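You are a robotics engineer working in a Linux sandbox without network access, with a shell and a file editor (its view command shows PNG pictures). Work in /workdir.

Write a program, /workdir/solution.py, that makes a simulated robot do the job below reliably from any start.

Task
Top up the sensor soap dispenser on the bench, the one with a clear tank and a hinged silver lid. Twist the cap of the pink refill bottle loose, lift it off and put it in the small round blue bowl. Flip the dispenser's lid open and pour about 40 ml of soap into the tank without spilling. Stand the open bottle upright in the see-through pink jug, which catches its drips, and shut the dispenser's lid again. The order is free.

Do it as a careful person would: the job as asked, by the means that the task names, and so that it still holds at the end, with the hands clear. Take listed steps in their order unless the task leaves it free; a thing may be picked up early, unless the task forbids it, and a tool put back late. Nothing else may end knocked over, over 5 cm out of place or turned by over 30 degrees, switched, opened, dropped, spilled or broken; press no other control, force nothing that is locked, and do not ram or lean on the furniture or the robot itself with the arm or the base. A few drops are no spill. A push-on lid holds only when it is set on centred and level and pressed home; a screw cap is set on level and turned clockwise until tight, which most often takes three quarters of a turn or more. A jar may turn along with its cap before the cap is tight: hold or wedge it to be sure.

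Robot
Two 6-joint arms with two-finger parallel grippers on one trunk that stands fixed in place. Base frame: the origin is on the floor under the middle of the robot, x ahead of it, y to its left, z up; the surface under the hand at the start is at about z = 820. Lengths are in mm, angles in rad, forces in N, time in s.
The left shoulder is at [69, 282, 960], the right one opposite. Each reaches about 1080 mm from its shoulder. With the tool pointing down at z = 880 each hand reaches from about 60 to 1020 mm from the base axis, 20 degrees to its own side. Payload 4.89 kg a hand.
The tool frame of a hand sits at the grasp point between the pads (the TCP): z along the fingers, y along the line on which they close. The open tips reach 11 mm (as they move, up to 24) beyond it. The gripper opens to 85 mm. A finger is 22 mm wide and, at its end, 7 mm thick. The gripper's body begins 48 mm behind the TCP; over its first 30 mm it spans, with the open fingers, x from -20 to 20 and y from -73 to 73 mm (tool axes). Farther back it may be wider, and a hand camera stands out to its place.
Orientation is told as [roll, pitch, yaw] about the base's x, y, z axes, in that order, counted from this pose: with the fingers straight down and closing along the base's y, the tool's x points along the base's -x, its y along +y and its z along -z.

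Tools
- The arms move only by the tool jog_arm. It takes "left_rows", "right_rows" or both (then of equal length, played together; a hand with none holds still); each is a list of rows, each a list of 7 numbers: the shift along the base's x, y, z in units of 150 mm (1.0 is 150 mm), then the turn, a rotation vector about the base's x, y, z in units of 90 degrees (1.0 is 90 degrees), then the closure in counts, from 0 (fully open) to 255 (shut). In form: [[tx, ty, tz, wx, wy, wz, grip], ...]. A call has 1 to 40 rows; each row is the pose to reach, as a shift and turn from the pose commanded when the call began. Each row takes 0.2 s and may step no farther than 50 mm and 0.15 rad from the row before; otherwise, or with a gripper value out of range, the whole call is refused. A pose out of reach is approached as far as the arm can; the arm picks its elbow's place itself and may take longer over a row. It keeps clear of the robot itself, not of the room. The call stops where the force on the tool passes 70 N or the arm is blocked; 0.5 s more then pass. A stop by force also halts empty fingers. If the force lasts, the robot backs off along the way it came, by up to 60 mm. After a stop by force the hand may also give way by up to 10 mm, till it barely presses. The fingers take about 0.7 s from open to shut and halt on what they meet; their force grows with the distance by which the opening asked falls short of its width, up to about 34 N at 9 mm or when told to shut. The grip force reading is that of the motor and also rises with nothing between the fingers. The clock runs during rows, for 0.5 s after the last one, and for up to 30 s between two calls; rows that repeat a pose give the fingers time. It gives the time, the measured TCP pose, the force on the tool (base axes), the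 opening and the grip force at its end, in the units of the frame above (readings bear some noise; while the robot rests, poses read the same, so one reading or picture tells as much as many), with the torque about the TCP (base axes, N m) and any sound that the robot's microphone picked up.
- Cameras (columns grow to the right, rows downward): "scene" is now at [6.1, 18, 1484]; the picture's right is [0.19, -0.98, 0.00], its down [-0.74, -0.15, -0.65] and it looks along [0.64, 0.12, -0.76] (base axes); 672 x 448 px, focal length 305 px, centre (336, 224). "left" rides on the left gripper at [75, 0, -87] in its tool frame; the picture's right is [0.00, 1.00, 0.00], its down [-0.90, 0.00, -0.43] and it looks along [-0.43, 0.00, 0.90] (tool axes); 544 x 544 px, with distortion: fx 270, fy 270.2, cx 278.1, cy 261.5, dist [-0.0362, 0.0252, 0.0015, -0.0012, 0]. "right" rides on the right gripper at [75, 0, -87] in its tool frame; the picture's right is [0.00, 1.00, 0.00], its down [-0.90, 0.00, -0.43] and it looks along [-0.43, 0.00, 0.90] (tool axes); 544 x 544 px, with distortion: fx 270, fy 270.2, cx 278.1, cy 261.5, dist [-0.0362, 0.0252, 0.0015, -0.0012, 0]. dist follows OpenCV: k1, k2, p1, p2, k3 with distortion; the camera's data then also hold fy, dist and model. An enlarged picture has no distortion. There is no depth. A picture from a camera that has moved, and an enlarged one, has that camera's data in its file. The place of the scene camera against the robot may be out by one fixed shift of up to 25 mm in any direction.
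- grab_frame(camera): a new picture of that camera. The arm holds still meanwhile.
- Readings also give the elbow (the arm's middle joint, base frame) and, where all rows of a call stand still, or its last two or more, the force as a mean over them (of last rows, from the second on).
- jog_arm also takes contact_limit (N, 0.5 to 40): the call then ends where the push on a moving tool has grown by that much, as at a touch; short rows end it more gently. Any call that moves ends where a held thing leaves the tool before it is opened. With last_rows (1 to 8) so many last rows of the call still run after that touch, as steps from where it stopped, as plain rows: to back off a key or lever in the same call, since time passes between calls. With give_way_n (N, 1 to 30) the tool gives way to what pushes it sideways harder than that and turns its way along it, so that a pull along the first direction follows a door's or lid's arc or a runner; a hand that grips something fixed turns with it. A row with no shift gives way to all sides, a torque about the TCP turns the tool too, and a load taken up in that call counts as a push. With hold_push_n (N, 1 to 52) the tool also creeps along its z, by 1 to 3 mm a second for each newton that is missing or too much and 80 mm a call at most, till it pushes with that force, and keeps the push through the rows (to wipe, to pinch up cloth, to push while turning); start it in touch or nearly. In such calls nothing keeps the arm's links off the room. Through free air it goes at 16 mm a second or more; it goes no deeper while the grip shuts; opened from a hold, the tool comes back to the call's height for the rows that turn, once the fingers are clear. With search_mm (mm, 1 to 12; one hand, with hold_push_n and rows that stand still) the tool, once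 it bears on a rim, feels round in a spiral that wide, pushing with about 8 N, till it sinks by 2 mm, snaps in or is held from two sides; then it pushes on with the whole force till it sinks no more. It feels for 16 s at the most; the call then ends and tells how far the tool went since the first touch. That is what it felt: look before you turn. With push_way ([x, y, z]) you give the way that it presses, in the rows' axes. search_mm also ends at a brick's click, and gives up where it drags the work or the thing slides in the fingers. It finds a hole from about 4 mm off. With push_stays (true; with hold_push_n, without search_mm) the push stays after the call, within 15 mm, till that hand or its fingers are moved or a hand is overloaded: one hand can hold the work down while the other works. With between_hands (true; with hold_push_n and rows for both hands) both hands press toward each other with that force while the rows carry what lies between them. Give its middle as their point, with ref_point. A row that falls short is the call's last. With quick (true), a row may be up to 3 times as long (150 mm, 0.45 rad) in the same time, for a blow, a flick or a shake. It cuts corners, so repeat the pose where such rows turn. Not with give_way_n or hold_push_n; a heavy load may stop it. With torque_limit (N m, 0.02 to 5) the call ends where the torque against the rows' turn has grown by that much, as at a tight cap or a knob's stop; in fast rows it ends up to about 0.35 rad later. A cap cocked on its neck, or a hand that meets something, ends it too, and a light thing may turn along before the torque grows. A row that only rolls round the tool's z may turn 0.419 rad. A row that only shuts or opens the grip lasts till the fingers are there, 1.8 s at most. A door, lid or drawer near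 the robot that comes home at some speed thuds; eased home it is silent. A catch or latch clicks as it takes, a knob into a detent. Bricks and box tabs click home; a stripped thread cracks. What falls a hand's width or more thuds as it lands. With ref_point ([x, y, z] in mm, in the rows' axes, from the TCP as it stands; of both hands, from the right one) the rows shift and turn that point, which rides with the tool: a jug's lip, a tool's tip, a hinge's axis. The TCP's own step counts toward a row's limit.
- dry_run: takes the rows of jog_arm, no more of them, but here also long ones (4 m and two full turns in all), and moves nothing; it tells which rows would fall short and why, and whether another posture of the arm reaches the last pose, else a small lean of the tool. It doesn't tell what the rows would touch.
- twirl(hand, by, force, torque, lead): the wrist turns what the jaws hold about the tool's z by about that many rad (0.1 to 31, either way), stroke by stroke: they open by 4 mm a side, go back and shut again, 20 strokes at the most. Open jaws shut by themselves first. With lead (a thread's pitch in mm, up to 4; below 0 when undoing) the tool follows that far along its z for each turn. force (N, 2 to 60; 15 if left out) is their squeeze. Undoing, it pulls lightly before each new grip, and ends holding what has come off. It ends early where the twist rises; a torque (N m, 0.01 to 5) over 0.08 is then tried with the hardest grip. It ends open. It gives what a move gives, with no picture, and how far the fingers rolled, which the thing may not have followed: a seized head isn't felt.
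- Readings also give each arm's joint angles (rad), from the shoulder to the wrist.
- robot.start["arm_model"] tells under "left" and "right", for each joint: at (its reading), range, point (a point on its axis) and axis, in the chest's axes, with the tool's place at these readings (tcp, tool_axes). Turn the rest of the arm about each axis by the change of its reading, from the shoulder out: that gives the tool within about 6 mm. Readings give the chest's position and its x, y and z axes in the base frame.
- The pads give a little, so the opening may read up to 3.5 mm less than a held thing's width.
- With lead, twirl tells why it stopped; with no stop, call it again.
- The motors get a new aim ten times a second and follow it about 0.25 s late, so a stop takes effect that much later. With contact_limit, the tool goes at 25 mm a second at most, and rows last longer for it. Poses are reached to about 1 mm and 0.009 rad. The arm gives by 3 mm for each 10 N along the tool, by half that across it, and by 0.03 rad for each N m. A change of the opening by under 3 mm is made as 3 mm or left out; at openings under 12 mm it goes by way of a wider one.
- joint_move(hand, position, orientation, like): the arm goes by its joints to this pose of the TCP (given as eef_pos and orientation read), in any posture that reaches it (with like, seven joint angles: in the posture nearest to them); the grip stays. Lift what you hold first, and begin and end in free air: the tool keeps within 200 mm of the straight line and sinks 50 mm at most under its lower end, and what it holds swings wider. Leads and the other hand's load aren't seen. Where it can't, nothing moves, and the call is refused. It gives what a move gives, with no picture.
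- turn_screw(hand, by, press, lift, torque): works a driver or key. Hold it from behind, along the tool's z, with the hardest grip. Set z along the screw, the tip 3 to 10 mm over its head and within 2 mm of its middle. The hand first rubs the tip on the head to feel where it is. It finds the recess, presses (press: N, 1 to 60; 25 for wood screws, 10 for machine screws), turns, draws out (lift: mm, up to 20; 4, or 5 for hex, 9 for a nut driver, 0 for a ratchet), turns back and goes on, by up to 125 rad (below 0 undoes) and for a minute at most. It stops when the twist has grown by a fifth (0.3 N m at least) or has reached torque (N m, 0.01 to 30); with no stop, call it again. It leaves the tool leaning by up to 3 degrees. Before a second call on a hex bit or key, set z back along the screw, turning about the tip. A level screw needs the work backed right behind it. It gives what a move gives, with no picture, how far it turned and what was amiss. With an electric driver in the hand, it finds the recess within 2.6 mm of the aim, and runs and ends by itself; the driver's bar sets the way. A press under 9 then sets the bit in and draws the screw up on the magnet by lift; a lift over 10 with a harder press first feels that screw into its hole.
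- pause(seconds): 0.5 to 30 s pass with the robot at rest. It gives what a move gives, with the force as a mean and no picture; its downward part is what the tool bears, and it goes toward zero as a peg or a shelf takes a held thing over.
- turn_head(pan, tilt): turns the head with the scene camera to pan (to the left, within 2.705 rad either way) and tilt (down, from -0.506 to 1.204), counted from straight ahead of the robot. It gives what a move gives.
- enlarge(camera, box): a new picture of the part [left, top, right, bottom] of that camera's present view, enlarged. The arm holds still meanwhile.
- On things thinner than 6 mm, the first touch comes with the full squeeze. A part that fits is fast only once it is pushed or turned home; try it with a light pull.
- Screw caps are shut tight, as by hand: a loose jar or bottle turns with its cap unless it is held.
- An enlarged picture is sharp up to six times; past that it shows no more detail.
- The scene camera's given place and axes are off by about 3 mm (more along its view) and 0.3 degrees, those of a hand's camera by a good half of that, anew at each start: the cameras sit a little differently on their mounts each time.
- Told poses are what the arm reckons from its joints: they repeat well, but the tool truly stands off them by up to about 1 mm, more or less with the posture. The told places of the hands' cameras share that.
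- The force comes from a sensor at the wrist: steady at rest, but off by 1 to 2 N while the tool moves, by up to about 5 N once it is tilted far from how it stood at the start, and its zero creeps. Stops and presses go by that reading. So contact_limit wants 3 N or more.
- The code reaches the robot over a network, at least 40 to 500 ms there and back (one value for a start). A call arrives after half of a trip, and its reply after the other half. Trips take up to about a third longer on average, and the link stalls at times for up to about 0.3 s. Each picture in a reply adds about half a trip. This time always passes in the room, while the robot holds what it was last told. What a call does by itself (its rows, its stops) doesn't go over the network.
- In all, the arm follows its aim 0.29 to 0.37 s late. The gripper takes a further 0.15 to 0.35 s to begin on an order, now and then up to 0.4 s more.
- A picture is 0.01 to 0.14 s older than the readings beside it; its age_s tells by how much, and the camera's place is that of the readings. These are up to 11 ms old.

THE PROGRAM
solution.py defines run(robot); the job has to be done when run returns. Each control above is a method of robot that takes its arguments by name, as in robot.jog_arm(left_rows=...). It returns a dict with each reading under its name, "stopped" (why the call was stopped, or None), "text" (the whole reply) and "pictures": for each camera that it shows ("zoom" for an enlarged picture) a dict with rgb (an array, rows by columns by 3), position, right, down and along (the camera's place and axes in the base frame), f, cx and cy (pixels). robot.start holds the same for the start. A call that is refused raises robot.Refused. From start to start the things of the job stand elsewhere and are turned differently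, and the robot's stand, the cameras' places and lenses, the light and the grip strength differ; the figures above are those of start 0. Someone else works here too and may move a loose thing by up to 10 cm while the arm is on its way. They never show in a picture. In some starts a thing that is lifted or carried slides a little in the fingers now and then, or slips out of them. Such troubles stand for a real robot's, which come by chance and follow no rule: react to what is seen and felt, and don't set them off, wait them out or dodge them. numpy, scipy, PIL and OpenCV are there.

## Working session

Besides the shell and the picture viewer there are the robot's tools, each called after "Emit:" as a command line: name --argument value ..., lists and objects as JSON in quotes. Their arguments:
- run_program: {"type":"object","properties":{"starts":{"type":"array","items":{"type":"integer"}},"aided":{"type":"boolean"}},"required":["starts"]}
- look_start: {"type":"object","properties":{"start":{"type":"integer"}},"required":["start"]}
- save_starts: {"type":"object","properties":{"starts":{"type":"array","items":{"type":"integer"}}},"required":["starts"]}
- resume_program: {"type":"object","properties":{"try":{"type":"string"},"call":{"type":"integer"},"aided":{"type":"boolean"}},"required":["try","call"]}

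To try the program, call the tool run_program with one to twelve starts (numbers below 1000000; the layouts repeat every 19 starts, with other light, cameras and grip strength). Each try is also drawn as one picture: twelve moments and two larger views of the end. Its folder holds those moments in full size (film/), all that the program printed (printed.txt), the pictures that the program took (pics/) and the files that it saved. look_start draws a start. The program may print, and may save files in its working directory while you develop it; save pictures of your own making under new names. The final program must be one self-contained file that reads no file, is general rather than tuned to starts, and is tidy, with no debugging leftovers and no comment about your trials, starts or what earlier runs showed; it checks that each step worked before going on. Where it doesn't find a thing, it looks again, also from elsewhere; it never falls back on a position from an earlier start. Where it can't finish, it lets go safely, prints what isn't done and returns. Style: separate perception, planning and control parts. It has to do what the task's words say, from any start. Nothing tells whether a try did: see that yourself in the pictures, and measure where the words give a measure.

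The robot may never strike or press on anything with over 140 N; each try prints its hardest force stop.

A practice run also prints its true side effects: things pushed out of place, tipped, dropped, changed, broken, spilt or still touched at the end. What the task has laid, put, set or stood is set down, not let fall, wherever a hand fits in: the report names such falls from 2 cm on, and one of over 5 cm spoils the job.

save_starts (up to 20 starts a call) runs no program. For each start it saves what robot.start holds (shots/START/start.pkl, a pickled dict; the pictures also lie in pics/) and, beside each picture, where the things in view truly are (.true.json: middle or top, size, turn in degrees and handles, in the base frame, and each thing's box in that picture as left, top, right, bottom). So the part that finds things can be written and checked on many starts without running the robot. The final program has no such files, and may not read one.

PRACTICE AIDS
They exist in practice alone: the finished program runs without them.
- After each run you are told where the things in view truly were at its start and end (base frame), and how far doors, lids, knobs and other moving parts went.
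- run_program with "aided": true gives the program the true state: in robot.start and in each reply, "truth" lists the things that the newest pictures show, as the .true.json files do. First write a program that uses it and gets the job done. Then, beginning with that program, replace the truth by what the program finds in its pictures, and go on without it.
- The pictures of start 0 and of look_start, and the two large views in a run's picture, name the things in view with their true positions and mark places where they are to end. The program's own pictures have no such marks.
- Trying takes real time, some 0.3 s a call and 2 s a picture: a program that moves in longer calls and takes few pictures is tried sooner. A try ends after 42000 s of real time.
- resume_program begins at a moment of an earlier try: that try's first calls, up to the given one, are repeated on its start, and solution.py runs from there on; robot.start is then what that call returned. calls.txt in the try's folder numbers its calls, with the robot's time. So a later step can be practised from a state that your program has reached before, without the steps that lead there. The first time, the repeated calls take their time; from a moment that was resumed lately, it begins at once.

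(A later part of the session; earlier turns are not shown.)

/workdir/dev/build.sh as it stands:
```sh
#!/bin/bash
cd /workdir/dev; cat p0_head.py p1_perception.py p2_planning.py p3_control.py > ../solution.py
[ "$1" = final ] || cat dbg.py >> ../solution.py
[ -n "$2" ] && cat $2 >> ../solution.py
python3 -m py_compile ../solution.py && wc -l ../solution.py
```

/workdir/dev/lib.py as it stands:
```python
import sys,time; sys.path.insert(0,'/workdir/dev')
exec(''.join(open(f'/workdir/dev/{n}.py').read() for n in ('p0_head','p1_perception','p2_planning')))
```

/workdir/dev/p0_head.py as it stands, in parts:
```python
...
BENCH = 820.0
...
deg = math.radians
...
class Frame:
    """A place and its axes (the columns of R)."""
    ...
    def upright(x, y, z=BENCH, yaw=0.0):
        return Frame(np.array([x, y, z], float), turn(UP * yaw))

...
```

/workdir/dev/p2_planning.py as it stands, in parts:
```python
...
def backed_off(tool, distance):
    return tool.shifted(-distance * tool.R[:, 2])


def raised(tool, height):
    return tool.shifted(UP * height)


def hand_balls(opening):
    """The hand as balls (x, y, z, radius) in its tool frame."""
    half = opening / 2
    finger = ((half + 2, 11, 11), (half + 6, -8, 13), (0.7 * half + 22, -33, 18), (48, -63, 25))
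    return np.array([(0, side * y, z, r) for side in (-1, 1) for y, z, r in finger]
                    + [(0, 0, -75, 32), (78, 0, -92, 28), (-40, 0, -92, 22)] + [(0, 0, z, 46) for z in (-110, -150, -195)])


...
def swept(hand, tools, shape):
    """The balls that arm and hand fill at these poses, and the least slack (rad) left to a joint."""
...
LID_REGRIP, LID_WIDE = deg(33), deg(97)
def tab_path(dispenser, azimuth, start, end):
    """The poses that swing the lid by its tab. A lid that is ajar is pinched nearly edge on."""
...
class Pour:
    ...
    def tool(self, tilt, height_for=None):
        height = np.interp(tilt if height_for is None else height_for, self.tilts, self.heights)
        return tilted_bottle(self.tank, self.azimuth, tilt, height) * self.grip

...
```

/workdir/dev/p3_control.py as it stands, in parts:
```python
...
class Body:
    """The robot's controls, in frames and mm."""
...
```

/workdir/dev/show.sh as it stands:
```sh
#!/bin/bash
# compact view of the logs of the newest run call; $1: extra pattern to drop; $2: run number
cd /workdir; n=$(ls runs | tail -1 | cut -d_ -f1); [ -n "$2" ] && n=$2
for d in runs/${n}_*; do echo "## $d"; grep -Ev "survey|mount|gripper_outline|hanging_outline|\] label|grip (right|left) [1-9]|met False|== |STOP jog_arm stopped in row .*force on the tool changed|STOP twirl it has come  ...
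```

Emit:
run_program --starts '[9,10,11,12,13,14]' --aided true

```text
start 9: the program ran to its end; ended at 82 s after 42 calls; force stops 0; side effects: none; picture: runs/017_start9/film.png
truly, at the start (base frame, mm): soap refill bottle middle [573.0, 26.0, 894.0], turned 114.0 degrees; soap bowl middle [473.0, 197.0, 840.0], turned 110.0 degrees; sensor soap dispenser lid middle [603.0, -132.0, 975.0], turned to -0.0 degrees (shut 0.0, open 100.0); sensor soap dispenser middle [573.0, -138.0, 895.0], turned -79.0 degrees; pink mug top [583.0, 381.0, 824.0], turned -26.0 degrees; sensor soap dispenser switch middle [526.0, -147.0, 973.0], turned to -0.0 degrees (shut 0.0, open 24.0); soap refill bottle cap middle [573.0, 26.0, 961.0], turned 114.0 degrees; tumbler middle [770.0, -230.0, 868.0], turned -90.0 degrees; bath thermometer button middle [731.0, -330.0, 834.0], slid to -0.0 (shut 0.0, open 2.0)
truly, at the end (base frame, mm): soap refill bottle middle [573.0, 26.0, 894.0], turned 114.0 degrees; soap bowl middle [473.0, 197.0, 840.0], turned 110.0 degrees; sensor soap dispenser lid middle [655.0, -122.0, 1013.0], turned to 95.1 degrees (shut 0.0, open 100.0); sensor soap dispenser middle [576.0, -137.0, 895.0], turned -79.0 degrees; pink mug top [583.0, 381.0, 824.0], turned -26.0 degrees; sensor soap dispenser switch middle [530.0, -147.0, 973.0], turned to -0.0 degrees (shut 0.0, open 24.0); water mug middle [599.0, 373.0, 877.0], turned -26.0 degrees
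truly, parts that move: sensor soap dispenser lid turns from 0 (shut) to 100 (open) degrees: -0 at the start, -0 to 98.3 on the way, 95.1 at the end; sensor soap dispenser switch turns from 0 (shut) to 24 (open) degrees: -0 at the start, -0 to -0 on the way, -0 at the end; bath thermometer button slides from 0 (shut) to 2 (open) mm: -0 at the start, -0 to -0 on the way, -0 at the end; battery tester test button slides from 0 (shut) to 2 (open) mm: -0 at the start, -0 to -0 on the way, -0 at the end; electric toothbrush button slides from 0 (shut) to 2 (open) mm: -0 at the start, -0 to -0 on the way, -0 at the end; make-up drawer slides from 0 (shut) to 495 (open) mm: 0 at the start, 0 to 0 on the way, 0 at the end
Trouble: the right hand did not get where it should: it fell short
Trouble: the fingers missed the lid's tab
Trouble: the fingers missed the lid's tab
Trouble: the fingers missed the lid's tab
0 ml poured.

start 10: the program ran to its end; ended at 138 s after 48 calls; force stops 0; side effects: soap refill tipped; soap refill is still touched; soap refill/cap is still touched; picture: runs/017_start10/film.png
truly, at the start (base frame, mm): soap refill bottle middle [562.0, 21.0, 894.0], turned -117.0 degrees; soap bowl middle [368.0, -55.0, 840.0], turned -17.0 degrees; sensor soap dispenser lid middle [493.0, -139.0, 975.0], turned to -0.0 degrees (shut 0.0, open 100.0); sensor soap dispenser middle [499.0, -169.0, 895.0], turned 11.0 degrees; pink mug top [403.0, 316.0, 824.0], turned -102.0 degrees; sensor soap dispenser switch middle [509.0, -216.0, 973.0], turned to -0.0 degrees (shut 0.0, open 24.0); soap refill bottle cap middle [562.0, 21.0, 961.0], turned -117.0 degrees; water mug middle [399.0, 298.0, 877.0], turned -102.0 degrees; battery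 tester minus spring middle [645.0, 205.0, 829.0], slid to -0.0 (shut 0.0, open 3.0); tumbler middle [670.0, -280.0, 868.0], turned -90.0 degrees; battery tester middle [645.0, 143.0, 829.0], turned -90.0 degrees; rechargeable battery middle [730.0, 190.0, 845.0], turned -90.0 degrees; electric toothbrush button middle [705.0, 0.0, 920.0], slid to -0.0 (shut 0.0, open 2.0); battery tester test button middle [645.0, 86.0, 839.0], slid to -0.0 (shut 0.0, open 2.0); wax tablet middle [720.0, 270.0, 829.0], turned -90.0 degrees; rechargeable battery middle [730.0, 155.0, 845.0], turned -90.0 degrees
truly, at the end (base frame, mm): soap refill bottle middle [420.0, -330.0, 1266.0], turned -154.0 degrees; soap bowl middle [368.0, -55.0, 840.0], turned -17.0 degrees; sensor soap dispenser lid middle [483.0, -89.0, 1013.0], turned to 95.7 degrees (shut 0.0, open 100.0); sensor soap dispenser middle [500.0, -168.0, 895.0], turned 12.0 degrees; soap refill bottle cap middle [511.0, 50.0, 1094.0], turned -133.0 degrees; electric toothbrush button middle [705.0, 0.0, 920.0], slid to -0.0 (shut 0.0, open 2.0); sensor soap dispenser switch middle [510.0, -214.0, 973.0], turned to -0.0 degrees (shut 0.0, open 24.0); electric toothbrush middle [720.0, 0.0, 931.0], turned -90.0 degrees; battery tester test button middle [645.0, 86.0, 839.0], slid to -0.0 (shut 0.0, open 2.0); battery tester middle [645.0, 143.0, 829.0], turned -90.0 degrees; battery tester minus spring middle [645.0, 205.0, 829.0], slid to -0.0 (shut 0.0, open 3.0); rechargeable battery middle [730.0, 120.0, 845.0], turned -90.0 degrees; measuring jug middle [684.0, -149.0, 883.0], turned -150.0 degrees; rechargeable battery middle [730.0, 155.0, 845.0], turned -90.0 degrees; water mug middle [399.0, 298.0, 877.0], turned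 -102.0 degrees; rechargeable battery middle [730.0, 190.0, 845.0], turned -90.0 degrees
truly, parts that move: sensor soap dispenser lid turns from 0 (shut) to 100 (open) degrees: -0 at the start, -0 to 96.8 on the way, 95.7 at the end; sensor soap dispenser switch turns from 0 (shut) to 24 (open) degrees: -0 at the start, -0 to -0 on the way, -0 at the end; battery tester minus spring slides from 0 (shut) to 3 (open) mm: -0 at the start, -0 to -0 on the way, -0 at the end; electric toothbrush button slides from 0 (shut) to 2 (open) mm: -0 at the start, -0 to -0 on the way, -0 at the end; battery tester test button slides from 0 (shut) to 2 (open) mm: -0 at the start, -0 to -0 on the way, -0 at the end; bath thermometer button slides from 0 (shut) to 2 (open) mm: -0 at the start, -0 to -0 on the way, -0 at the end; make-up drawer slides from 0 (shut) to 495 (open) mm: 0 at the start, 0 to 0 on the way, 0 at the end
Trouble: there is no room to move the right hand
Trouble: there is no room to move the right hand
Trouble: there is no room to move the right hand
Trouble: there is no room to move the right hand
0 ml poured.

start 11: the program ran to its end; ended at 336 s after 184 calls; force stops 0; side effects: none; picture: runs/017_start11/film.png
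truly, at the start (base frame, mm): soap refill bottle middle [619.0, 15.0, 894.0], turned 98.0 degrees; soap bowl middle [439.0, 116.0, 840.0], turned 155.0 degrees; sensor soap dispenser lid middle [576.0, -427.0, 975.0], turned to -0.0 degrees (shut 0.0, open 100.0); sensor soap dispenser middle [546.0, -433.0, 895.0], turned -79.0 degrees; pink mug top [500.0, 394.0, 824.0], turned -97.0 degrees; sensor soap dispenser switch middle [499.0, -443.0, 973.0], turned to -0.0 degrees (shut 0.0, open 24.0); soap refill bottle cap middle [619.0, 15.0, 961.0], turned 98.0 degrees
truly, at the end (base frame, mm): soap refill bottle middle [496.0, 394.0, 898.0], turned 108.0 degrees; soap bowl middle [439.0, 116.0, 840.0], turned 155.0 degrees; sensor soap dispenser lid middle [577.0, -427.0, 975.0], turned to -0.0 degrees (shut 0.0, open 100.0); sensor soap dispenser middle [547.0, -434.0, 895.0], turned -78.0 degrees; pink mug top [500.0, 394.0, 824.0], turned -97.0 degrees; sensor soap dispenser switch middle [500.0, -443.0, 973.0], turned to -0.0 degrees (shut 0.0, open 24.0); water mug middle [498.0, 376.0, 877.0], turned -97.0 degrees
truly, parts that move: sensor soap dispenser lid turns from 0 (shut) to 100 (open) degrees: -0 at the start, -0 to 96 on the way, -0 at the end; sensor soap dispenser switch turns from 0 (shut) to 24 (open) degrees: -0 at the start, -0 to -0 on the way, -0 at the end; bath thermometer button slides from 0 (shut) to 2 (open) mm: -0 at the start, -0 to -0 on the way, -0 at the end; make-up drawer slides from 0 (shut) to 495 (open) mm: 0 at the start, 0 to 0 on the way, 0 at the end; electric toothbrush button slides from 0 (shut) to 2 (open) mm: -0 at the start, -0 to -0 on the way, -0 at the end; battery tester test button slides from 0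 (shut) to 2 (open) mm: -0 at the start, -0 to -0 on the way, -0 at the end; battery tester minus spring slides from 0 (shut) to 3 (open) mm: -0 at the start, -0 to -0 on the way, -0 at the end; dental drawer slides from 0 (shut) to 495 (open) mm: 0 at the start, 0 to 0 on the way, 0 at the end
41 ml poured.

start 12: the program ran to its end; ended at 330 s after 180 calls; force stops 0; side effects: none; picture: runs/017_start12/film.png
truly, at the start (base frame, mm): soap refill bottle middle [424.0, 120.0, 894.0], turned -77.0 degrees; soap bowl middle [567.0, 97.0, 840.0], turned 158.0 degrees; sensor soap dispenser lid middle [557.0, -319.0, 975.0], turned to -0.0 degrees (shut 0.0, open 100.0); sensor soap dispenser middle [530.0, -305.0, 895.0], turned -117.0 degrees; pink mug top [511.0, 306.0, 824.0], turned -54.0 degrees; sensor soap dispenser switch middle [487.0, -283.0, 973.0], turned to -0.0 degrees (shut 0.0, open 24.0); soap refill bottle cap middle [424.0, 120.0, 961.0], turned -77.0 degrees; tumbler middle [720.0, -280.0, 868.0], turned -90.0 degrees; bath thermometer button middle [681.0, -380.0, 834.0], slid to -0.0 (shut 0.0, open 2.0)
truly, at the end (base frame, mm): soap refill bottle middle [509.0, 306.0, 898.0], turned -54.0 degrees; soap bowl middle [567.0, 97.0, 840.0], turned 158.0 degrees; sensor soap dispenser lid middle [559.0, -320.0, 975.0], turned to -0.0 degrees (shut 0.0, open 100.0); sensor soap dispenser middle [531.0, -306.0, 895.0], turned -117.0 degrees; sensor soap dispenser switch middle [489.0, -284.0, 973.0], turned to -0.0 degrees (shut 0.0, open 24.0); water mug middle [522.0, 292.0, 877.0], turned -54.0 degrees
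truly, parts that move: sensor soap dispenser lid turns from 0 (shut) to 100 (open) degrees: -0 at the start, -0 to 97.7 on the way, -0 at the end; sensor soap dispenser switch turns from 0 (shut) to 24 (open) degrees: -0 at the start, -0 to -0 on the way, -0 at the end; bath thermometer button slides from 0 (shut) to 2 (open) mm: -0 at the start, -0 to -0 on the way, -0 at the end; make-up drawer slides from 0 (shut) to 495 (open) mm: 0 at the start, 0 to 0 on the way, 0 at the end; electric toothbrush button slides from 0 (shut) to 2 (open) mm: -0 at the start, -0 to -0 on the way, -0 at the end; battery tester minus spring slides from 0 (shut) to 3 (open) mm: -0 at the start, -0 to -0 on the way, -0 at the end; battery tester test button slides from 0 (shut) to 2 (open) mm: -0 at the start, -0 to -0 on the way, -0 at the end; wax warmer dial turns from 0 (shut) to 160 (open) degrees: 0 at the start, 0 to 0 on the way, 0 at the end
Trouble: the bottle slipped out of the left hand
39 ml poured.

start 13: the program ran to its end; ended at 397 s after 183 calls; force stops 0; side effects: none; picture: runs/017_start13/film.png
truly, at the start (base frame, mm): soap refill bottle middle [651.0, 284.0, 894.0], turned -31.0 degrees; soap bowl middle [509.0, 80.0, 840.0], turned 67.0 degrees; sensor soap dispenser lid middle [490.0, -346.0, 975.0], turned to -0.0 degrees (shut 0.0, open 100.0); sensor soap dispenser middle [499.0, -316.0, 895.0], turned 165.0 degrees; pink mug top [553.0, 460.0, 824.0], turned -132.0 degrees; sensor soap dispenser switch middle [511.0, -270.0, 973.0], turned to -0.0 degrees (shut 0.0, open 24.0)
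truly, at the end (base frame, mm): soap refill bottle middle [553.0, 457.0, 898.0], turned -5.0 degrees; soap bowl middle [510.0, 81.0, 840.0], turned 67.0 degrees; sensor soap dispenser lid middle [490.0, -346.0, 975.0], turned to -0.0 degrees (shut 0.0, open 100.0); sensor soap dispenser middle [498.0, -316.0, 895.0], turned 165.0 degrees; pink mug top [553.0, 460.0, 824.0], turned -132.0 degrees; sensor soap dispenser switch middle [510.0, -270.0, 973.0], turned to -0.0 degrees (shut 0.0, open 24.0); water mug middle [541.0, 447.0, 877.0], turned -132.0 degrees
truly, parts that move: sensor soap dispenser lid turns from 0 (shut) to 100 (open) degrees: -0 at the start, -0 to 96.4 on the way, -0 at the end; sensor soap dispenser switch turns from 0 (shut) to 24 (open) degrees: -0 at the start, -0 to -0 on the way, -0 at the end; bath thermometer button slides from 0 (shut) to 2 (open) mm: -0 at the start, -0 to -0 on the way, -0 at the end; make-up drawer slides from 0 (shut) to 495 (open) mm: 0 at the start, 0 to 0 on the way, 0 at the end; battery tester test button slides from 0 (shut) to 2 (open) mm: -0 at the start, -0 to -0 on the way, -0 at the end; electric toothbrush button slides from 0 (shut) to 2 (open) mm: -0 at the start, -0 to -0 on the way, -0 at the end; battery tester minus spring slides from 0 (shut) to 3 (open) mm: -0 at the start, -0 to -0 on the way, -0 at the end; wax warmer dial turns from 0 (shut) to 160 (open) degrees: 0 at the start, 0 to 0 on the way, 0 at the end
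42 ml poured.

start 14: the program ran to its end; ended at 337 s after 181 calls; force stops 0; side effects: none; picture: runs/017_start14/film.png
truly, at the start (base frame, mm): soap refill bottle middle [538.0, 67.0, 894.0], turned 174.0 degrees; soap bowl middle [370.0, 48.0, 840.0], turned -5.0 degrees; sensor soap dispenser lid middle [446.0, -120.0, 975.0], turned to -0.0 degrees (shut 0.0, open 100.0); sensor soap dispenser middle [467.0, -143.0, 895.0], turned 43.0 degrees; pink mug top [439.0, 314.0, 824.0], turned -6.0 degrees; soap refill bottle cap middle [538.0, 67.0, 961.0], turned 174.0 degrees; sensor soap dispenser switch middle [500.0, -178.0, 973.0], turned to -0.0 degrees (shut 0.0, open 24.0); water mug middle [457.0, 312.0, 877.0], turned -6.0 degrees
truly, at the end (base frame, mm): soap refill bottle middle [437.0, 316.0, 898.0], turned -158.0 degrees; soap bowl middle [370.0, 48.0, 840.0], turned -5.0 degrees; sensor soap dispenser lid middle [445.0, -119.0, 975.0], turned to -0.0 degrees (shut 0.0, open 100.0); sensor soap dispenser middle [466.0, -142.0, 895.0], turned 43.0 degrees; pink mug top [439.0, 314.0, 824.0], turned -6.0 degrees; sensor soap dispenser switch middle [498.0, -177.0, 973.0], turned to -0.0 degrees (shut 0.0, open 24.0); water mug middle [457.0, 312.0, 877.0], turned -6.0 degrees
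truly, parts that move: sensor soap dispenser lid turns from 0 (shut) to 100 (open) degrees: -0 at the start, -0 to 99 on the way, -0 at the end; sensor soap dispenser switch turns from 0 (shut) to 24 (open) degrees: -0 at the start, -0 to -0 on the way, -0 at the end; electric toothbrush button slides from 0 (shut) to 2 (open) mm: -0 at the start, -0 to -0 on the way, -0 at the end; bath thermometer button slides from 0 (shut) to 2 (open) mm: -0 at the start, -0 to -0 on the way, -0 at the end; battery tester test button slides from 0 (shut) to 2 (open) mm: -0 at the start, -0 to -0 on the way, -0 at the end; make-up drawer slides from 0 (shut) to 495 (open) mm: 0 at the start, 0 to 0 on the way, 0 at the end; battery tester minus spring slides from 0 (shut) to 3 (open) mm: -0 at the start, -0 to -0 on the way, -0 at the end
42 ml poured.
```

```bash
cd /workdir/dev; ./show.sh "soap_in_sight|cap_in_bowl True|plan_handover" 
```

```text
## runs/017_start10
[8 t15] pinpoint dispenser score 0.72 [492.7, -136.9] err [-0.1, 0.3] yaw 0.9
[26 t64] pinpoint bottle score 0.93 [563.0, 19.9] err [1.0, -1.1]
[29 t70] grip left 0 -> 32.8 F [0.0, 0.0, 0.8]
[33 t80] hang 0.80 [-0.0, 1.0, 0.0] [0.6, -0.0, 0.0]  true-est [-0.1, 1.3, -1.1] tilt 0.6/1
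[36 t89] grip right 0 -> 54.4 F [0.2, 2.3, 1.4]
[42 t95] fit cap_outline 0.90 [0.4, -0.7, -0.0] [0.0, 0.0, 0.0]  inhand [0.4, -0.6, 73.0] 0
[45 t102] grip left 0 -> 33.1 F [-0.6, -0.4, 1.0]
[47 t129] TROUBLE in lay_cap_in_bowl there is no room to move the right hand
[47 t129] TROUBLE in lay_cap_in_bowl there is no room to move the right hand
[47 t129] TROUBLE in lay_cap_in_bowl there is no room to move the right hand
[47 t129] TROUBLE in lay_cap_in_bowl there is no room to move the right hand
## runs/017_start11
[8 t10] pinpoint dispenser score 0.72 [577.3, -427.7] err [-0.4, -0.9] yaw 0.2
[26 t50] pinpoint bottle score 0.91 [617.9, 14.5] err [-1.1, -0.5]
[29 t56] grip left 0 -> 33.2 F [0.0, 1.1, -0.1]
[33 t67] hang 0.72 [0.1, -1.8, 1.8] [-1.9, -0.0, -0.0]  true-est [0.4, 0.5, -0.7] tilt 1.9/0
[36 t74] grip right 0 -> 54.4 F [0.5, 1.2, 0.2]
[43 t81] fit cap_outline 0.87 [-1.6, -1.4, 0.0] [0.0, 0.0, 0.0]  inhand [0.7, -0.0, 73.6] 1
[46 t87] grip left 0 -> 33.2 F [0.5, 1.1, 0.3]
[52 t135] pinpoint bowl score 0.96 [436.8, 116.0] err [-2.2, 0.0]
[54 t141] feel left met True at [436.6, 116.0, 859.7] short 13.2
[60 t151] pinpoint open dispenser score 0.58 [577.2, -424.1] err [-1.7, 3.2] yaw -0.0
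[74 t170] SLIDE 0.71 [1.0, -0.0, -0.3] -2.0  true-est [1.5, -0.1, -0.7] tilt 53.4/54
71/0.9 73/3.9 73/6.5 73/8.6 73/10.8 73/13.3 73/14.6 74/17.2 74/19.4 74/21.1 75/23.7 75/25.8 75/26.7 76/28.8 76/30.1 77/32.3 77/34.0 78/36.6 78/37.8 79/40.9 [159 t279] fit mouth_outline 0.89 [-1.0, -0.0, -0.0] [0.0, 0.0, 0.0]  inhand [0.8, 0.2, 72.6] 1
[162 t285] grip left 0 -> 26.8 F [1.7, 0.6, 0.0]
[168 t300] pinpoint jug score 0.68 [496.5, 393.6] err [-3.5, -0.4]
[171 t306] feel left met True at [496.6, 393.6, 979.7] short 13.7
[174 t310] fit mouth_outline 0.85 [-1.0, -0.1, 0.0] [0.0, 0.0, 0.0]  inhand [363.2, 724.5, -14.0] 0
[177 t315] pinpoint open dispenser score 0.76 [579.2, -427.4] err [0.3, -0.2] yaw -0.6
[180 t331] feel right met True at [566.6, -429.7, 1001.6] short 11.5
## runs/017_start12
[8 t10] pinpoint dispenser score 0.74 [559.0, -320.5] err [-0.3, -0.6] yaw -0.4
[26 t50] pinpoint bottle score 0.87 [424.6, 119.3] err [0.6, -0.7]
[29 t56] grip left 0 -> 33.5 F [0.0, 0.5, 0.2]
[30 t58] STOP jog_arm stopped in row 3 (left hand): the held thing left the tool; the commanded pose is now the measured one
[30 t58] TROUBLE in fetch_bottle the bottle slipped out of the left hand
[32 t60] pinpoint bottle score 0.92 [423.3, 120.6] err [0.3, -0.4]
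[35 t66] grip left 0 -> 33.1 F [0.2, -0.1, 0.2]
[39 t74] hang 0.76 [-0.0, 1.1, 1.6] [0.7, 0.0, 0.0]  true-est [0.5, -0.2, -1.6] tilt 0.7/0
[42 t82] grip right 0 -> 53.6 F [-1.0, -0.3, 0.9]
[48 t88] fit cap_outline 0.88 [0.0, 0.8, -0.0] [0.0, 0.0, 0.0]  inhand [0.8, -0.4, 72.2] 0
[51 t94] grip left 0 -> 33.1 F [0.7, 0.3, 0.9]
[57 t140] pinpoint bowl score 0.95 [567.0, 97.5] err [0.0, 0.5]
[59 t147] feel left met True at [566.7, 97.2, 860.1] short 13.6
[65 t157] pinpoint open dispenser score 0.64 [562.3, -325.0] err [2.0, -4.1] yaw 0.5
[73 t168] SLIDE 0.85 [4.3, 0.0, -3.4] -4.8  true-est [0.8, -0.0, -1.7] tilt 45.8/46
75/1.7 78/6.9 78/10.3 78/13.8 78/17.2 78/19.4 78/21.9 78/24.1 78/25.8 79/27.5 80/29.2 81/32.7 81/35.3 81/36.6 82/39.1 [155 t275] fit mouth_outline 0.95 [-1.0, 0.6, 0.0] [0.0, 0.0, 0.0]  inhand [0.9, 0.2, 68.5] 0
[158 t281] grip left 0 -> 26.8 F [0.2, 0.1, 0.6]
[164 t295] pinpoint jug score 0.61 [509.3, 305.3] err [-1.7, -0.7]
[167 t302] feel left met True at [509.8, 305.6, 979.3] short 13.3
[170 t305] fit mouth_outline 0.95 [0.9, 0.7, 0.0] [0.0, 0.0, 0.0]  inhand [369.8, 636.0, -2.4] 0
[173 t310] pinpoint open dispenser score 0.78 [561.4, -321.0] err [1.0, -0.1] yaw -0.7
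[176 t325] feel right met True at [549.7, -315.0, 1002.1] short 12.0
## runs/017_start13
[8 t15] pinpoint dispenser score 0.76 [489.9, -347.2] err [0.1, 1.3] yaw 1.2
[26 t62] pinpoint bottle score 0.89 [652.1, 283.5] err [1.1, -0.5]
[29 t69] grip left 0 -> 33.3 F [0.2, 0.0, 0.2]
[33 t80] hang 0.79 [0.1, 0.0, 2.5] [0.4, 0.0, 0.0]  true-est [0.4, 0.9, -2.5] tilt 0.4/0
[36 t88] grip right 0 -> 55.2 F [-4.9, 1.2, -0.1]
[42 t96] fit cap_outline 0.88 [0.7, 1.5, 0.0] [0.0, 0.0, 0.0]  inhand [1.5, 0.5, 71.4] 0
[45 t102] grip left 0 -> 33.3 F [-0.1, 0.1, 0.3]
[51 t150] pinpoint bowl score 0.97 [509.2, 80.8] err [0.2, 0.8]
[53 t158] feel left met True at [509.8, 80.6, 861.0] short 14.5
[59 t170] pinpoint open dispenser score 0.60 [488.3, -350.6] err [-1.6, -2.4] yaw 0.2
[70 t191] SLIDE 0.67 [-0.4, -0.0, -0.6] -2.5  true-est [2.4, 0.3, -2.4] tilt 50.7/52
73/3.0 73/4.7 74/6.9 74/9.0 74/10.3 75/13.8 75/16.3 75/18.1 76/21.9 76/24.5 76/27.1 76/28.0 77/29.7 78/32.3 78/34.0 79/36.6 79/37.8 80/42.1 [158 t329] fit mouth_outline 0.92 [3.2, 1.5, 0.0] [0.0, 0.0, 0.0]  inhand [0.1, -0.1, 71.1] 2
[161 t336] grip left 0 -> 27.2 F [0.0, 0.1, 0.2]
[167 t352] pinpoint jug score 0.65 [551.6, 459.3] err [-1.4, -0.7]
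[170 t360] feel left met True at [552.3, 459.1, 980.5] short 14.5
[173 t364] fit mouth_outline 0.90 [2.7, -2.3, 0.0] [0.0, 0.0, 0.0]  inhand [387.7, 787.3, 40.2] 0
[176 t372] pinpoint open dispenser score 0.65 [488.4, -347.6] err [-1.4, 0.6] yaw -0.0
[179 t389] feel right met True at [492.0, -334.7, 1002.4] short 12.3
## runs/017_start14
[8 t11] pinpoint dispenser score 0.79 [443.5, -119.3] err [-1.6, 0.0] yaw -0.3
[26 t54] pinpoint bottle score 0.93 [538.0, 66.2] err [-0.0, -0.8]
[29 t60] grip left 0 -> 33.2 F [-0.5, 0.9, 0.3]
[33 t68] hang 0.80 [0.0, -0.8, -0.7] [0.2, -0.0, -0.0]  true-est [-0.0, 0.8, 0.7] tilt 0.2/1
[36 t76] grip right 0 -> 55.6 F [-1.1, 1.5, 1.2]
[42 t81] fit cap_outline 0.90 [-0.9, -0.5, -0.0] [0.0, 0.0, 0.0]  inhand [-0.2, 0.2, 75.1] 1
[45 t88] grip left 0 -> 33.2 F [-0.1, 0.4, 0.9]
[51 t136] pinpoint bowl score 0.97 [369.5, 48.5] err [-0.5, 0.5]
[53 t142] feel left met True at [369.2, 48.2, 857.3] short 10.8
[59 t152] pinpoint open dispenser score 0.59 [442.3, -123.1] err [-1.2, -5.0] yaw -1.9
[82 t180] SLIDE 0.76 [1.4, 0.0, 0.0] -2.0  true-est [-0.7, -1.3, 0.3] tilt 60.9/62
[89 t188] SLIDE 0.72 [-0.4, -0.0, -0.6] 2.0  true-est [-1.5, -0.8, 0.9] tilt 70.3/70
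73/0.9 76/4.7 75/6.5 76/10.8 77/14.6 77/17.2 76/20.2 77/22.4 [120 t224] SLIDE 0.69 [1.0, -0.0, 0.3] -2.0  true-est [-1.9, -0.4, -0.2] tilt 74.9/76
76/24.5 76/28.4 77/30.1 77/33.1 [133 t238] SLIDE 0.69 [-1.8, -0.0, -0.3] 2.4  true-est [-1.1, -0.5, 1.8] tilt 80.0/79
78/35.7 [137 t242] SLIDE 0.71 [1.9, 0.0, 0.9] -1.7  true-est [-1.6, -0.1, 0.0] tilt 75.8/76
77/35.3 79/37.8 78/38.3 80/41.7 [156 t281] fit mouth_outline 0.96 [-1.3, -1.1, 0.0] [0.0, 0.0, 0.0]  inhand [-0.6, -0.2, 74.4] 1
[159 t287] grip left 0 -> 28.0 F [0.9, 1.2, 0.0]
[165 t299] pinpoint jug score 0.67 [438.0, 315.8] err [-1.0, 1.8]
[168 t306] feel left met True at [438.6, 315.8, 977.4] short 11.4
[171 t310] fit mouth_outline 0.94 [-0.1, 0.2, 0.0] [0.0, 0.0, 0.0]  inhand [337.5, 647.3, -63.7] 0
[174 t315] pinpoint open dispenser score 0.57 [445.6, -119.2] err [2.1, -1.1] yaw -2.0
[177 t331] SOUND heard: thud
[177 t331] feel right met True at [454.4, -129.0, 1001.0] short 10.9
## runs/017_start9
[8 t12] pinpoint dispenser score 0.66 [604.9, -132.0] err [0.2, 0.2] yaw 0.7
[20 t44] TROUBLE in open_lid the right hand did not get where it should: it fell short
[22 t46] MOVED disp [573.0, -138.0, 895.0] [576.0, -137.0, 895.0]
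[22 t46] pinpoint dispenser score 0.65 [607.1, -131.7] err [-1.6, -0.6] yaw 0.8
[27 t56] TROUBLE in open_lid the fingers missed the lid's tab
[29 t58] pinpoint dispenser score 0.54 [609.6, -131.1] err [1.0, 0.0] yaw 1.8
[34 t68] TROUBLE in open_lid the fingers missed the lid's tab
[36 t69] pinpoint dispenser score 0.59 [608.9, -131.5] err [0.2, -0.3] yaw 0.6
[41 t79] TROUBLE in open_lid the fingers missed the lid's tab
```

```bash
cd /workdir && sed -n 15,23p runs/017_start9/calls.txt | cut -c1-400; sed -n 8,22p runs/017_start9/log.txt | cut -c1-200; ls runs/017_start9/film
```

```text
15 29.8 s jog_arm
16 32.3 s jog_arm
17 34.4 s jog_arm
18 40.7 s jog_arm
19 42.5 s jog_arm
20 43.9 s jog_arm
21 46.3 s jog_arm
22 46.5 s grab_frame
23 48.7 s jog_arm
[6 t5] survey jug 1.25/0.40 [580.0, 390.0] err [-3.0, 9.0]
[6 t5] == open_lid
[8 t12] pinpoint dispenser score 0.66 [604.9, -132.0] err [0.2, 0.2] yaw 0.7
[10 t17] feel right met False at [551.1, -142.9, 996.0] short 0.8
[11 t19] grip right 13 -> 20.0 F [-0.5, -0.1, 0.5]
[13 t24] grip right 33 -> 33.2 F [0.0, 0.4, -0.6]
[16 t32] feel right met False at [560.9, -141.2, 1038.6] short 0.7
[17 t34] grip right 13 -> 20.0 F [-1.6, 0.4, 1.4]
[19 t42] grip right 33 -> 33.2 F [0.7, 0.4, -0.2]
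[20 t44] TROUBLE in open_lid the right hand did not get where it should: it fell short
[20 t44] == open_lid
[22 t46] MOVED disp [573.0, -138.0, 895.0] [576.0, -137.0, 895.0]
[22 t46] pinpoint dispenser score 0.65 [607.1, -131.7] err [-1.6, -0.6] yaw 0.8
[24 t51] feel right met False at [553.0, -142.8, 995.1] short 0.8
[25 t53] grip right 13 -> 13.2 F [0.2, 0.0, 0.8]
00_0s.png
01_5s.png
02_12s.png
03_19s.png
04_24s.png
05_30s.png
06_46s.png
07_53s.png
08_60s.png
09_66s.png
10_78s.png
11_82s.png
```

View /workdir/runs/017_start9/film.png

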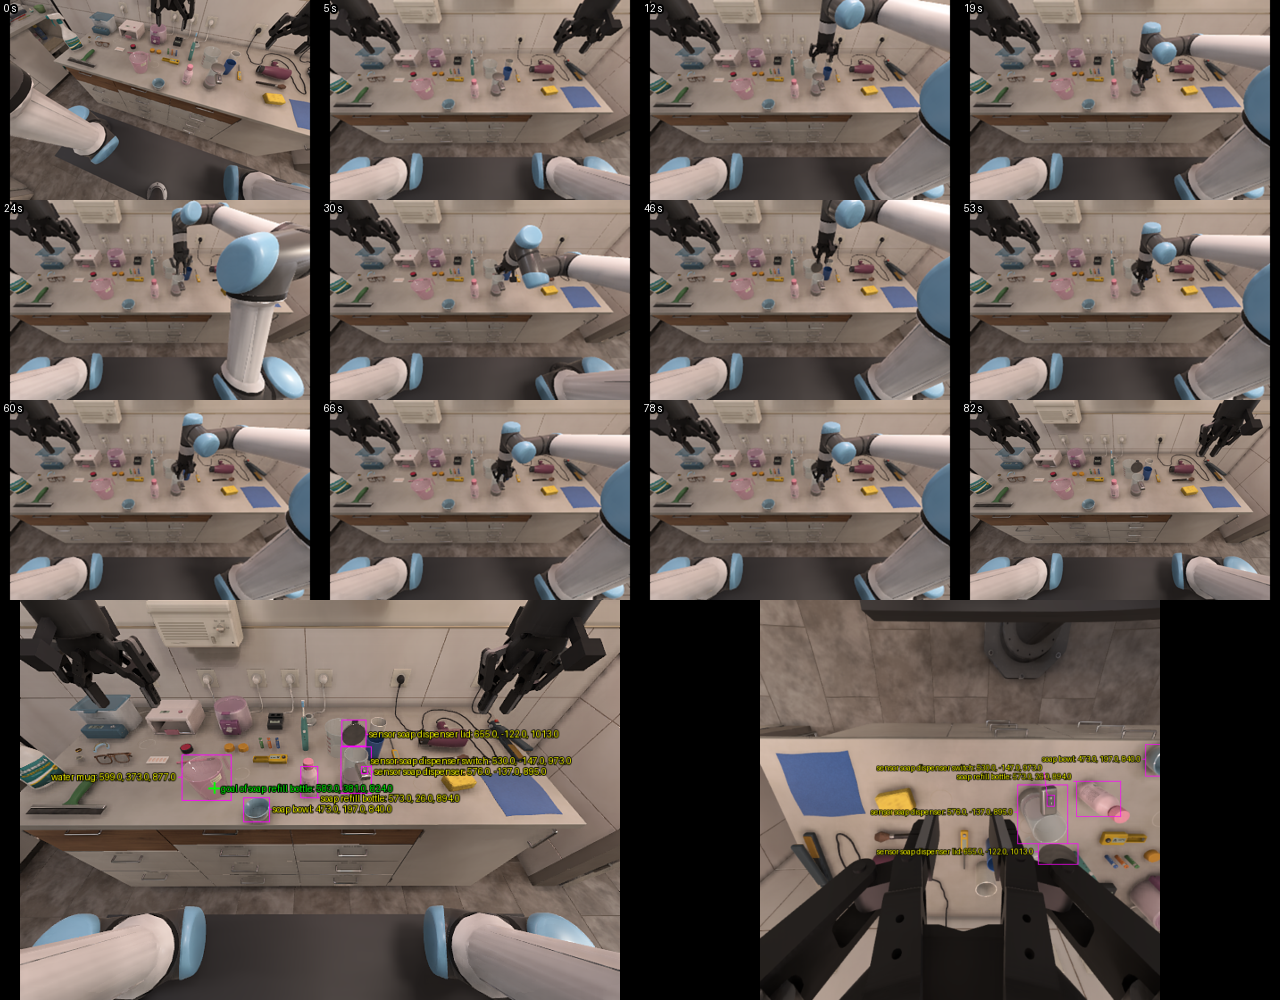

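```bash
cd /workdir/dev && python3 - <<'E'
from lib import *
D=Frame.upright(604.9,-132,BENCH,deg(191.7))
p=tab_path(D,math.pi,LID_REGRIP,LID_WIDE)
for t in (p[0],p[-1],backed_off(p[-1],15),backed_off(p[-1],30),raised(backed_off(p[-1],30),30)):
    print(t.p.round(),t.R[:,2].round(2),round(swept('right',[t],hand_balls(33))[1],2))
E
cat > x1.py <<'E'
def run(robot):
    b=Body(robot); t=b.tool('right'); print(t.p,t.R[:,2],robot.start['right_joint angles'])
    for d in (10,20,30):
        g=backed_off(t,d); r=robot.dry_run(right_rows=[[*((g.p-t.p)/150).tolist(),0,0,0,150]]); print(d,r['text'][:300])
E
./build.sh dev x1.py
```

```text
[ 561. -141. 1038.] [ 0.5   0.1  -0.86] 0.74
[ 666. -119. 1077.] [-0.53 -0.11 -0.84] 0.18
[ 674. -118. 1090.] [-0.53 -0.11 -0.84] -0.08
[ 682. -116. 1103.] [-0.53 -0.11 -0.84] -0.26
[ 682. -116. 1133.] [-0.53 -0.11 -0.84] -0.33
1409 ../solution.py
```

Emit:
resume_program --try "017_start9" --call 19

```text
start 9: the program ran to its end; ended at 43 s after 3 calls; force stops 0; side effects: none; picture: runs/018_start9/film.png
truly, at the start (base frame, mm): soap refill bottle middle [573.0, 26.0, 894.0], turned 114.0 degrees; soap bowl middle [473.0, 197.0, 840.0], turned 110.0 degrees; sensor soap dispenser lid middle [603.0, -132.0, 975.0], turned to -0.0 degrees (shut 0.0, open 100.0); sensor soap dispenser middle [573.0, -138.0, 895.0], turned -79.0 degrees; pink mug top [583.0, 381.0, 824.0], turned -26.0 degrees; sensor soap dispenser switch middle [526.0, -147.0, 973.0], turned to -0.0 degrees (shut 0.0, open 24.0); soap refill bottle cap middle [573.0, 26.0, 961.0], turned 114.0 degrees; tumbler middle [770.0, -230.0, 868.0], turned -90.0 degrees; bath thermometer button middle [731.0, -330.0, 834.0], slid to -0.0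 (shut 0.0, open 2.0)
truly, at the end (base frame, mm): soap refill bottle middle [573.0, 26.0, 894.0], turned 114.0 degrees; soap bowl middle [473.0, 197.0, 840.0], turned 110.0 degrees; sensor soap dispenser lid middle [655.0, -122.0, 1013.0], turned to 95.1 degrees (shut 0.0, open 100.0); sensor soap dispenser middle [576.0, -137.0, 895.0], turned -79.0 degrees; sensor soap dispenser switch middle [530.0, -147.0, 973.0], turned to -0.0 degrees (shut 0.0, open 24.0); soap refill bottle cap middle [573.0, 26.0, 961.0], turned 114.0 degrees; measuring jug middle [784.0, -99.0, 883.0], turned -150.0 degrees; tumbler middle [770.0, -230.0, 868.0], turned -90.0 degrees; electric toothbrush button middle [805.0, 50.0, 920.0], slid to -0.0 (shut 0.0, open 2.0); electric toothbrush middle [820.0, 50.0, 931.0], turned -90.0 degrees; bath thermometer button middle [731.0, -330.0, 834.0], slid to -0.0 (shut 0.0, open 2.0); tumbler middle [880.0, -260.0, 868.0], turned -90.0 degrees; bath thermometer middle [801.0, -330.0, 826.0], turned 0.0 degrees; battery tester test button middle [745.0, 136.0, 839.0], slid to -0.0 (shut 0.0, open 2.0); battery tester middle [745.0, 193.0, 829.0], turned -90.0 degrees; rechargeable battery middle [830.0, 170.0, 845.0], turned -90.0 degrees
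truly, parts that move: sensor soap dispenser lid turns from 0 (shut) to 100 (open) degrees: -0 at the start, -0 to 98.3 on the way, 95.1 at the end; sensor soap dispenser switch turns from 0 (shut) to 24 (open) degrees: -0 at the start, -0 to -0 on the way, -0 at the end; bath thermometer button slides from 0 (shut) to 2 (open) mm: -0 at the start, -0 to -0 on the way, -0 at the end; electric toothbrush button slides from 0 (shut) to 2 (open) mm: -0 at the start, -0 to -0 on the way, -0 at the end; battery tester test button slides from 0 (shut) to 2 (open) mm: -0 at the start, -0 to -0 on the way, -0 at the end; make-up drawer slides from 0 (shut) to 495 (open) mm: 0 at the start, 0 to 0 on the way, 0 at the end
[ 666.3 -120.1 1077.5] [-0.53301755 -0.10361574 -0.83973572] [0.25, 0.901, 0.0, 0.384, 0.71, 1.539, 0.047]
10 every row is in reach
20 every row is in reach
30 right hand would fall short: row 1 (row 1: joint 3 at its end (1 is at the shoulder); short by 11.0 mm and 0.0 rad; no clear posture reaches the last pose from here; it does with the tool turned by [0.384, -0.297, -0.192] rad about the base axes)
```

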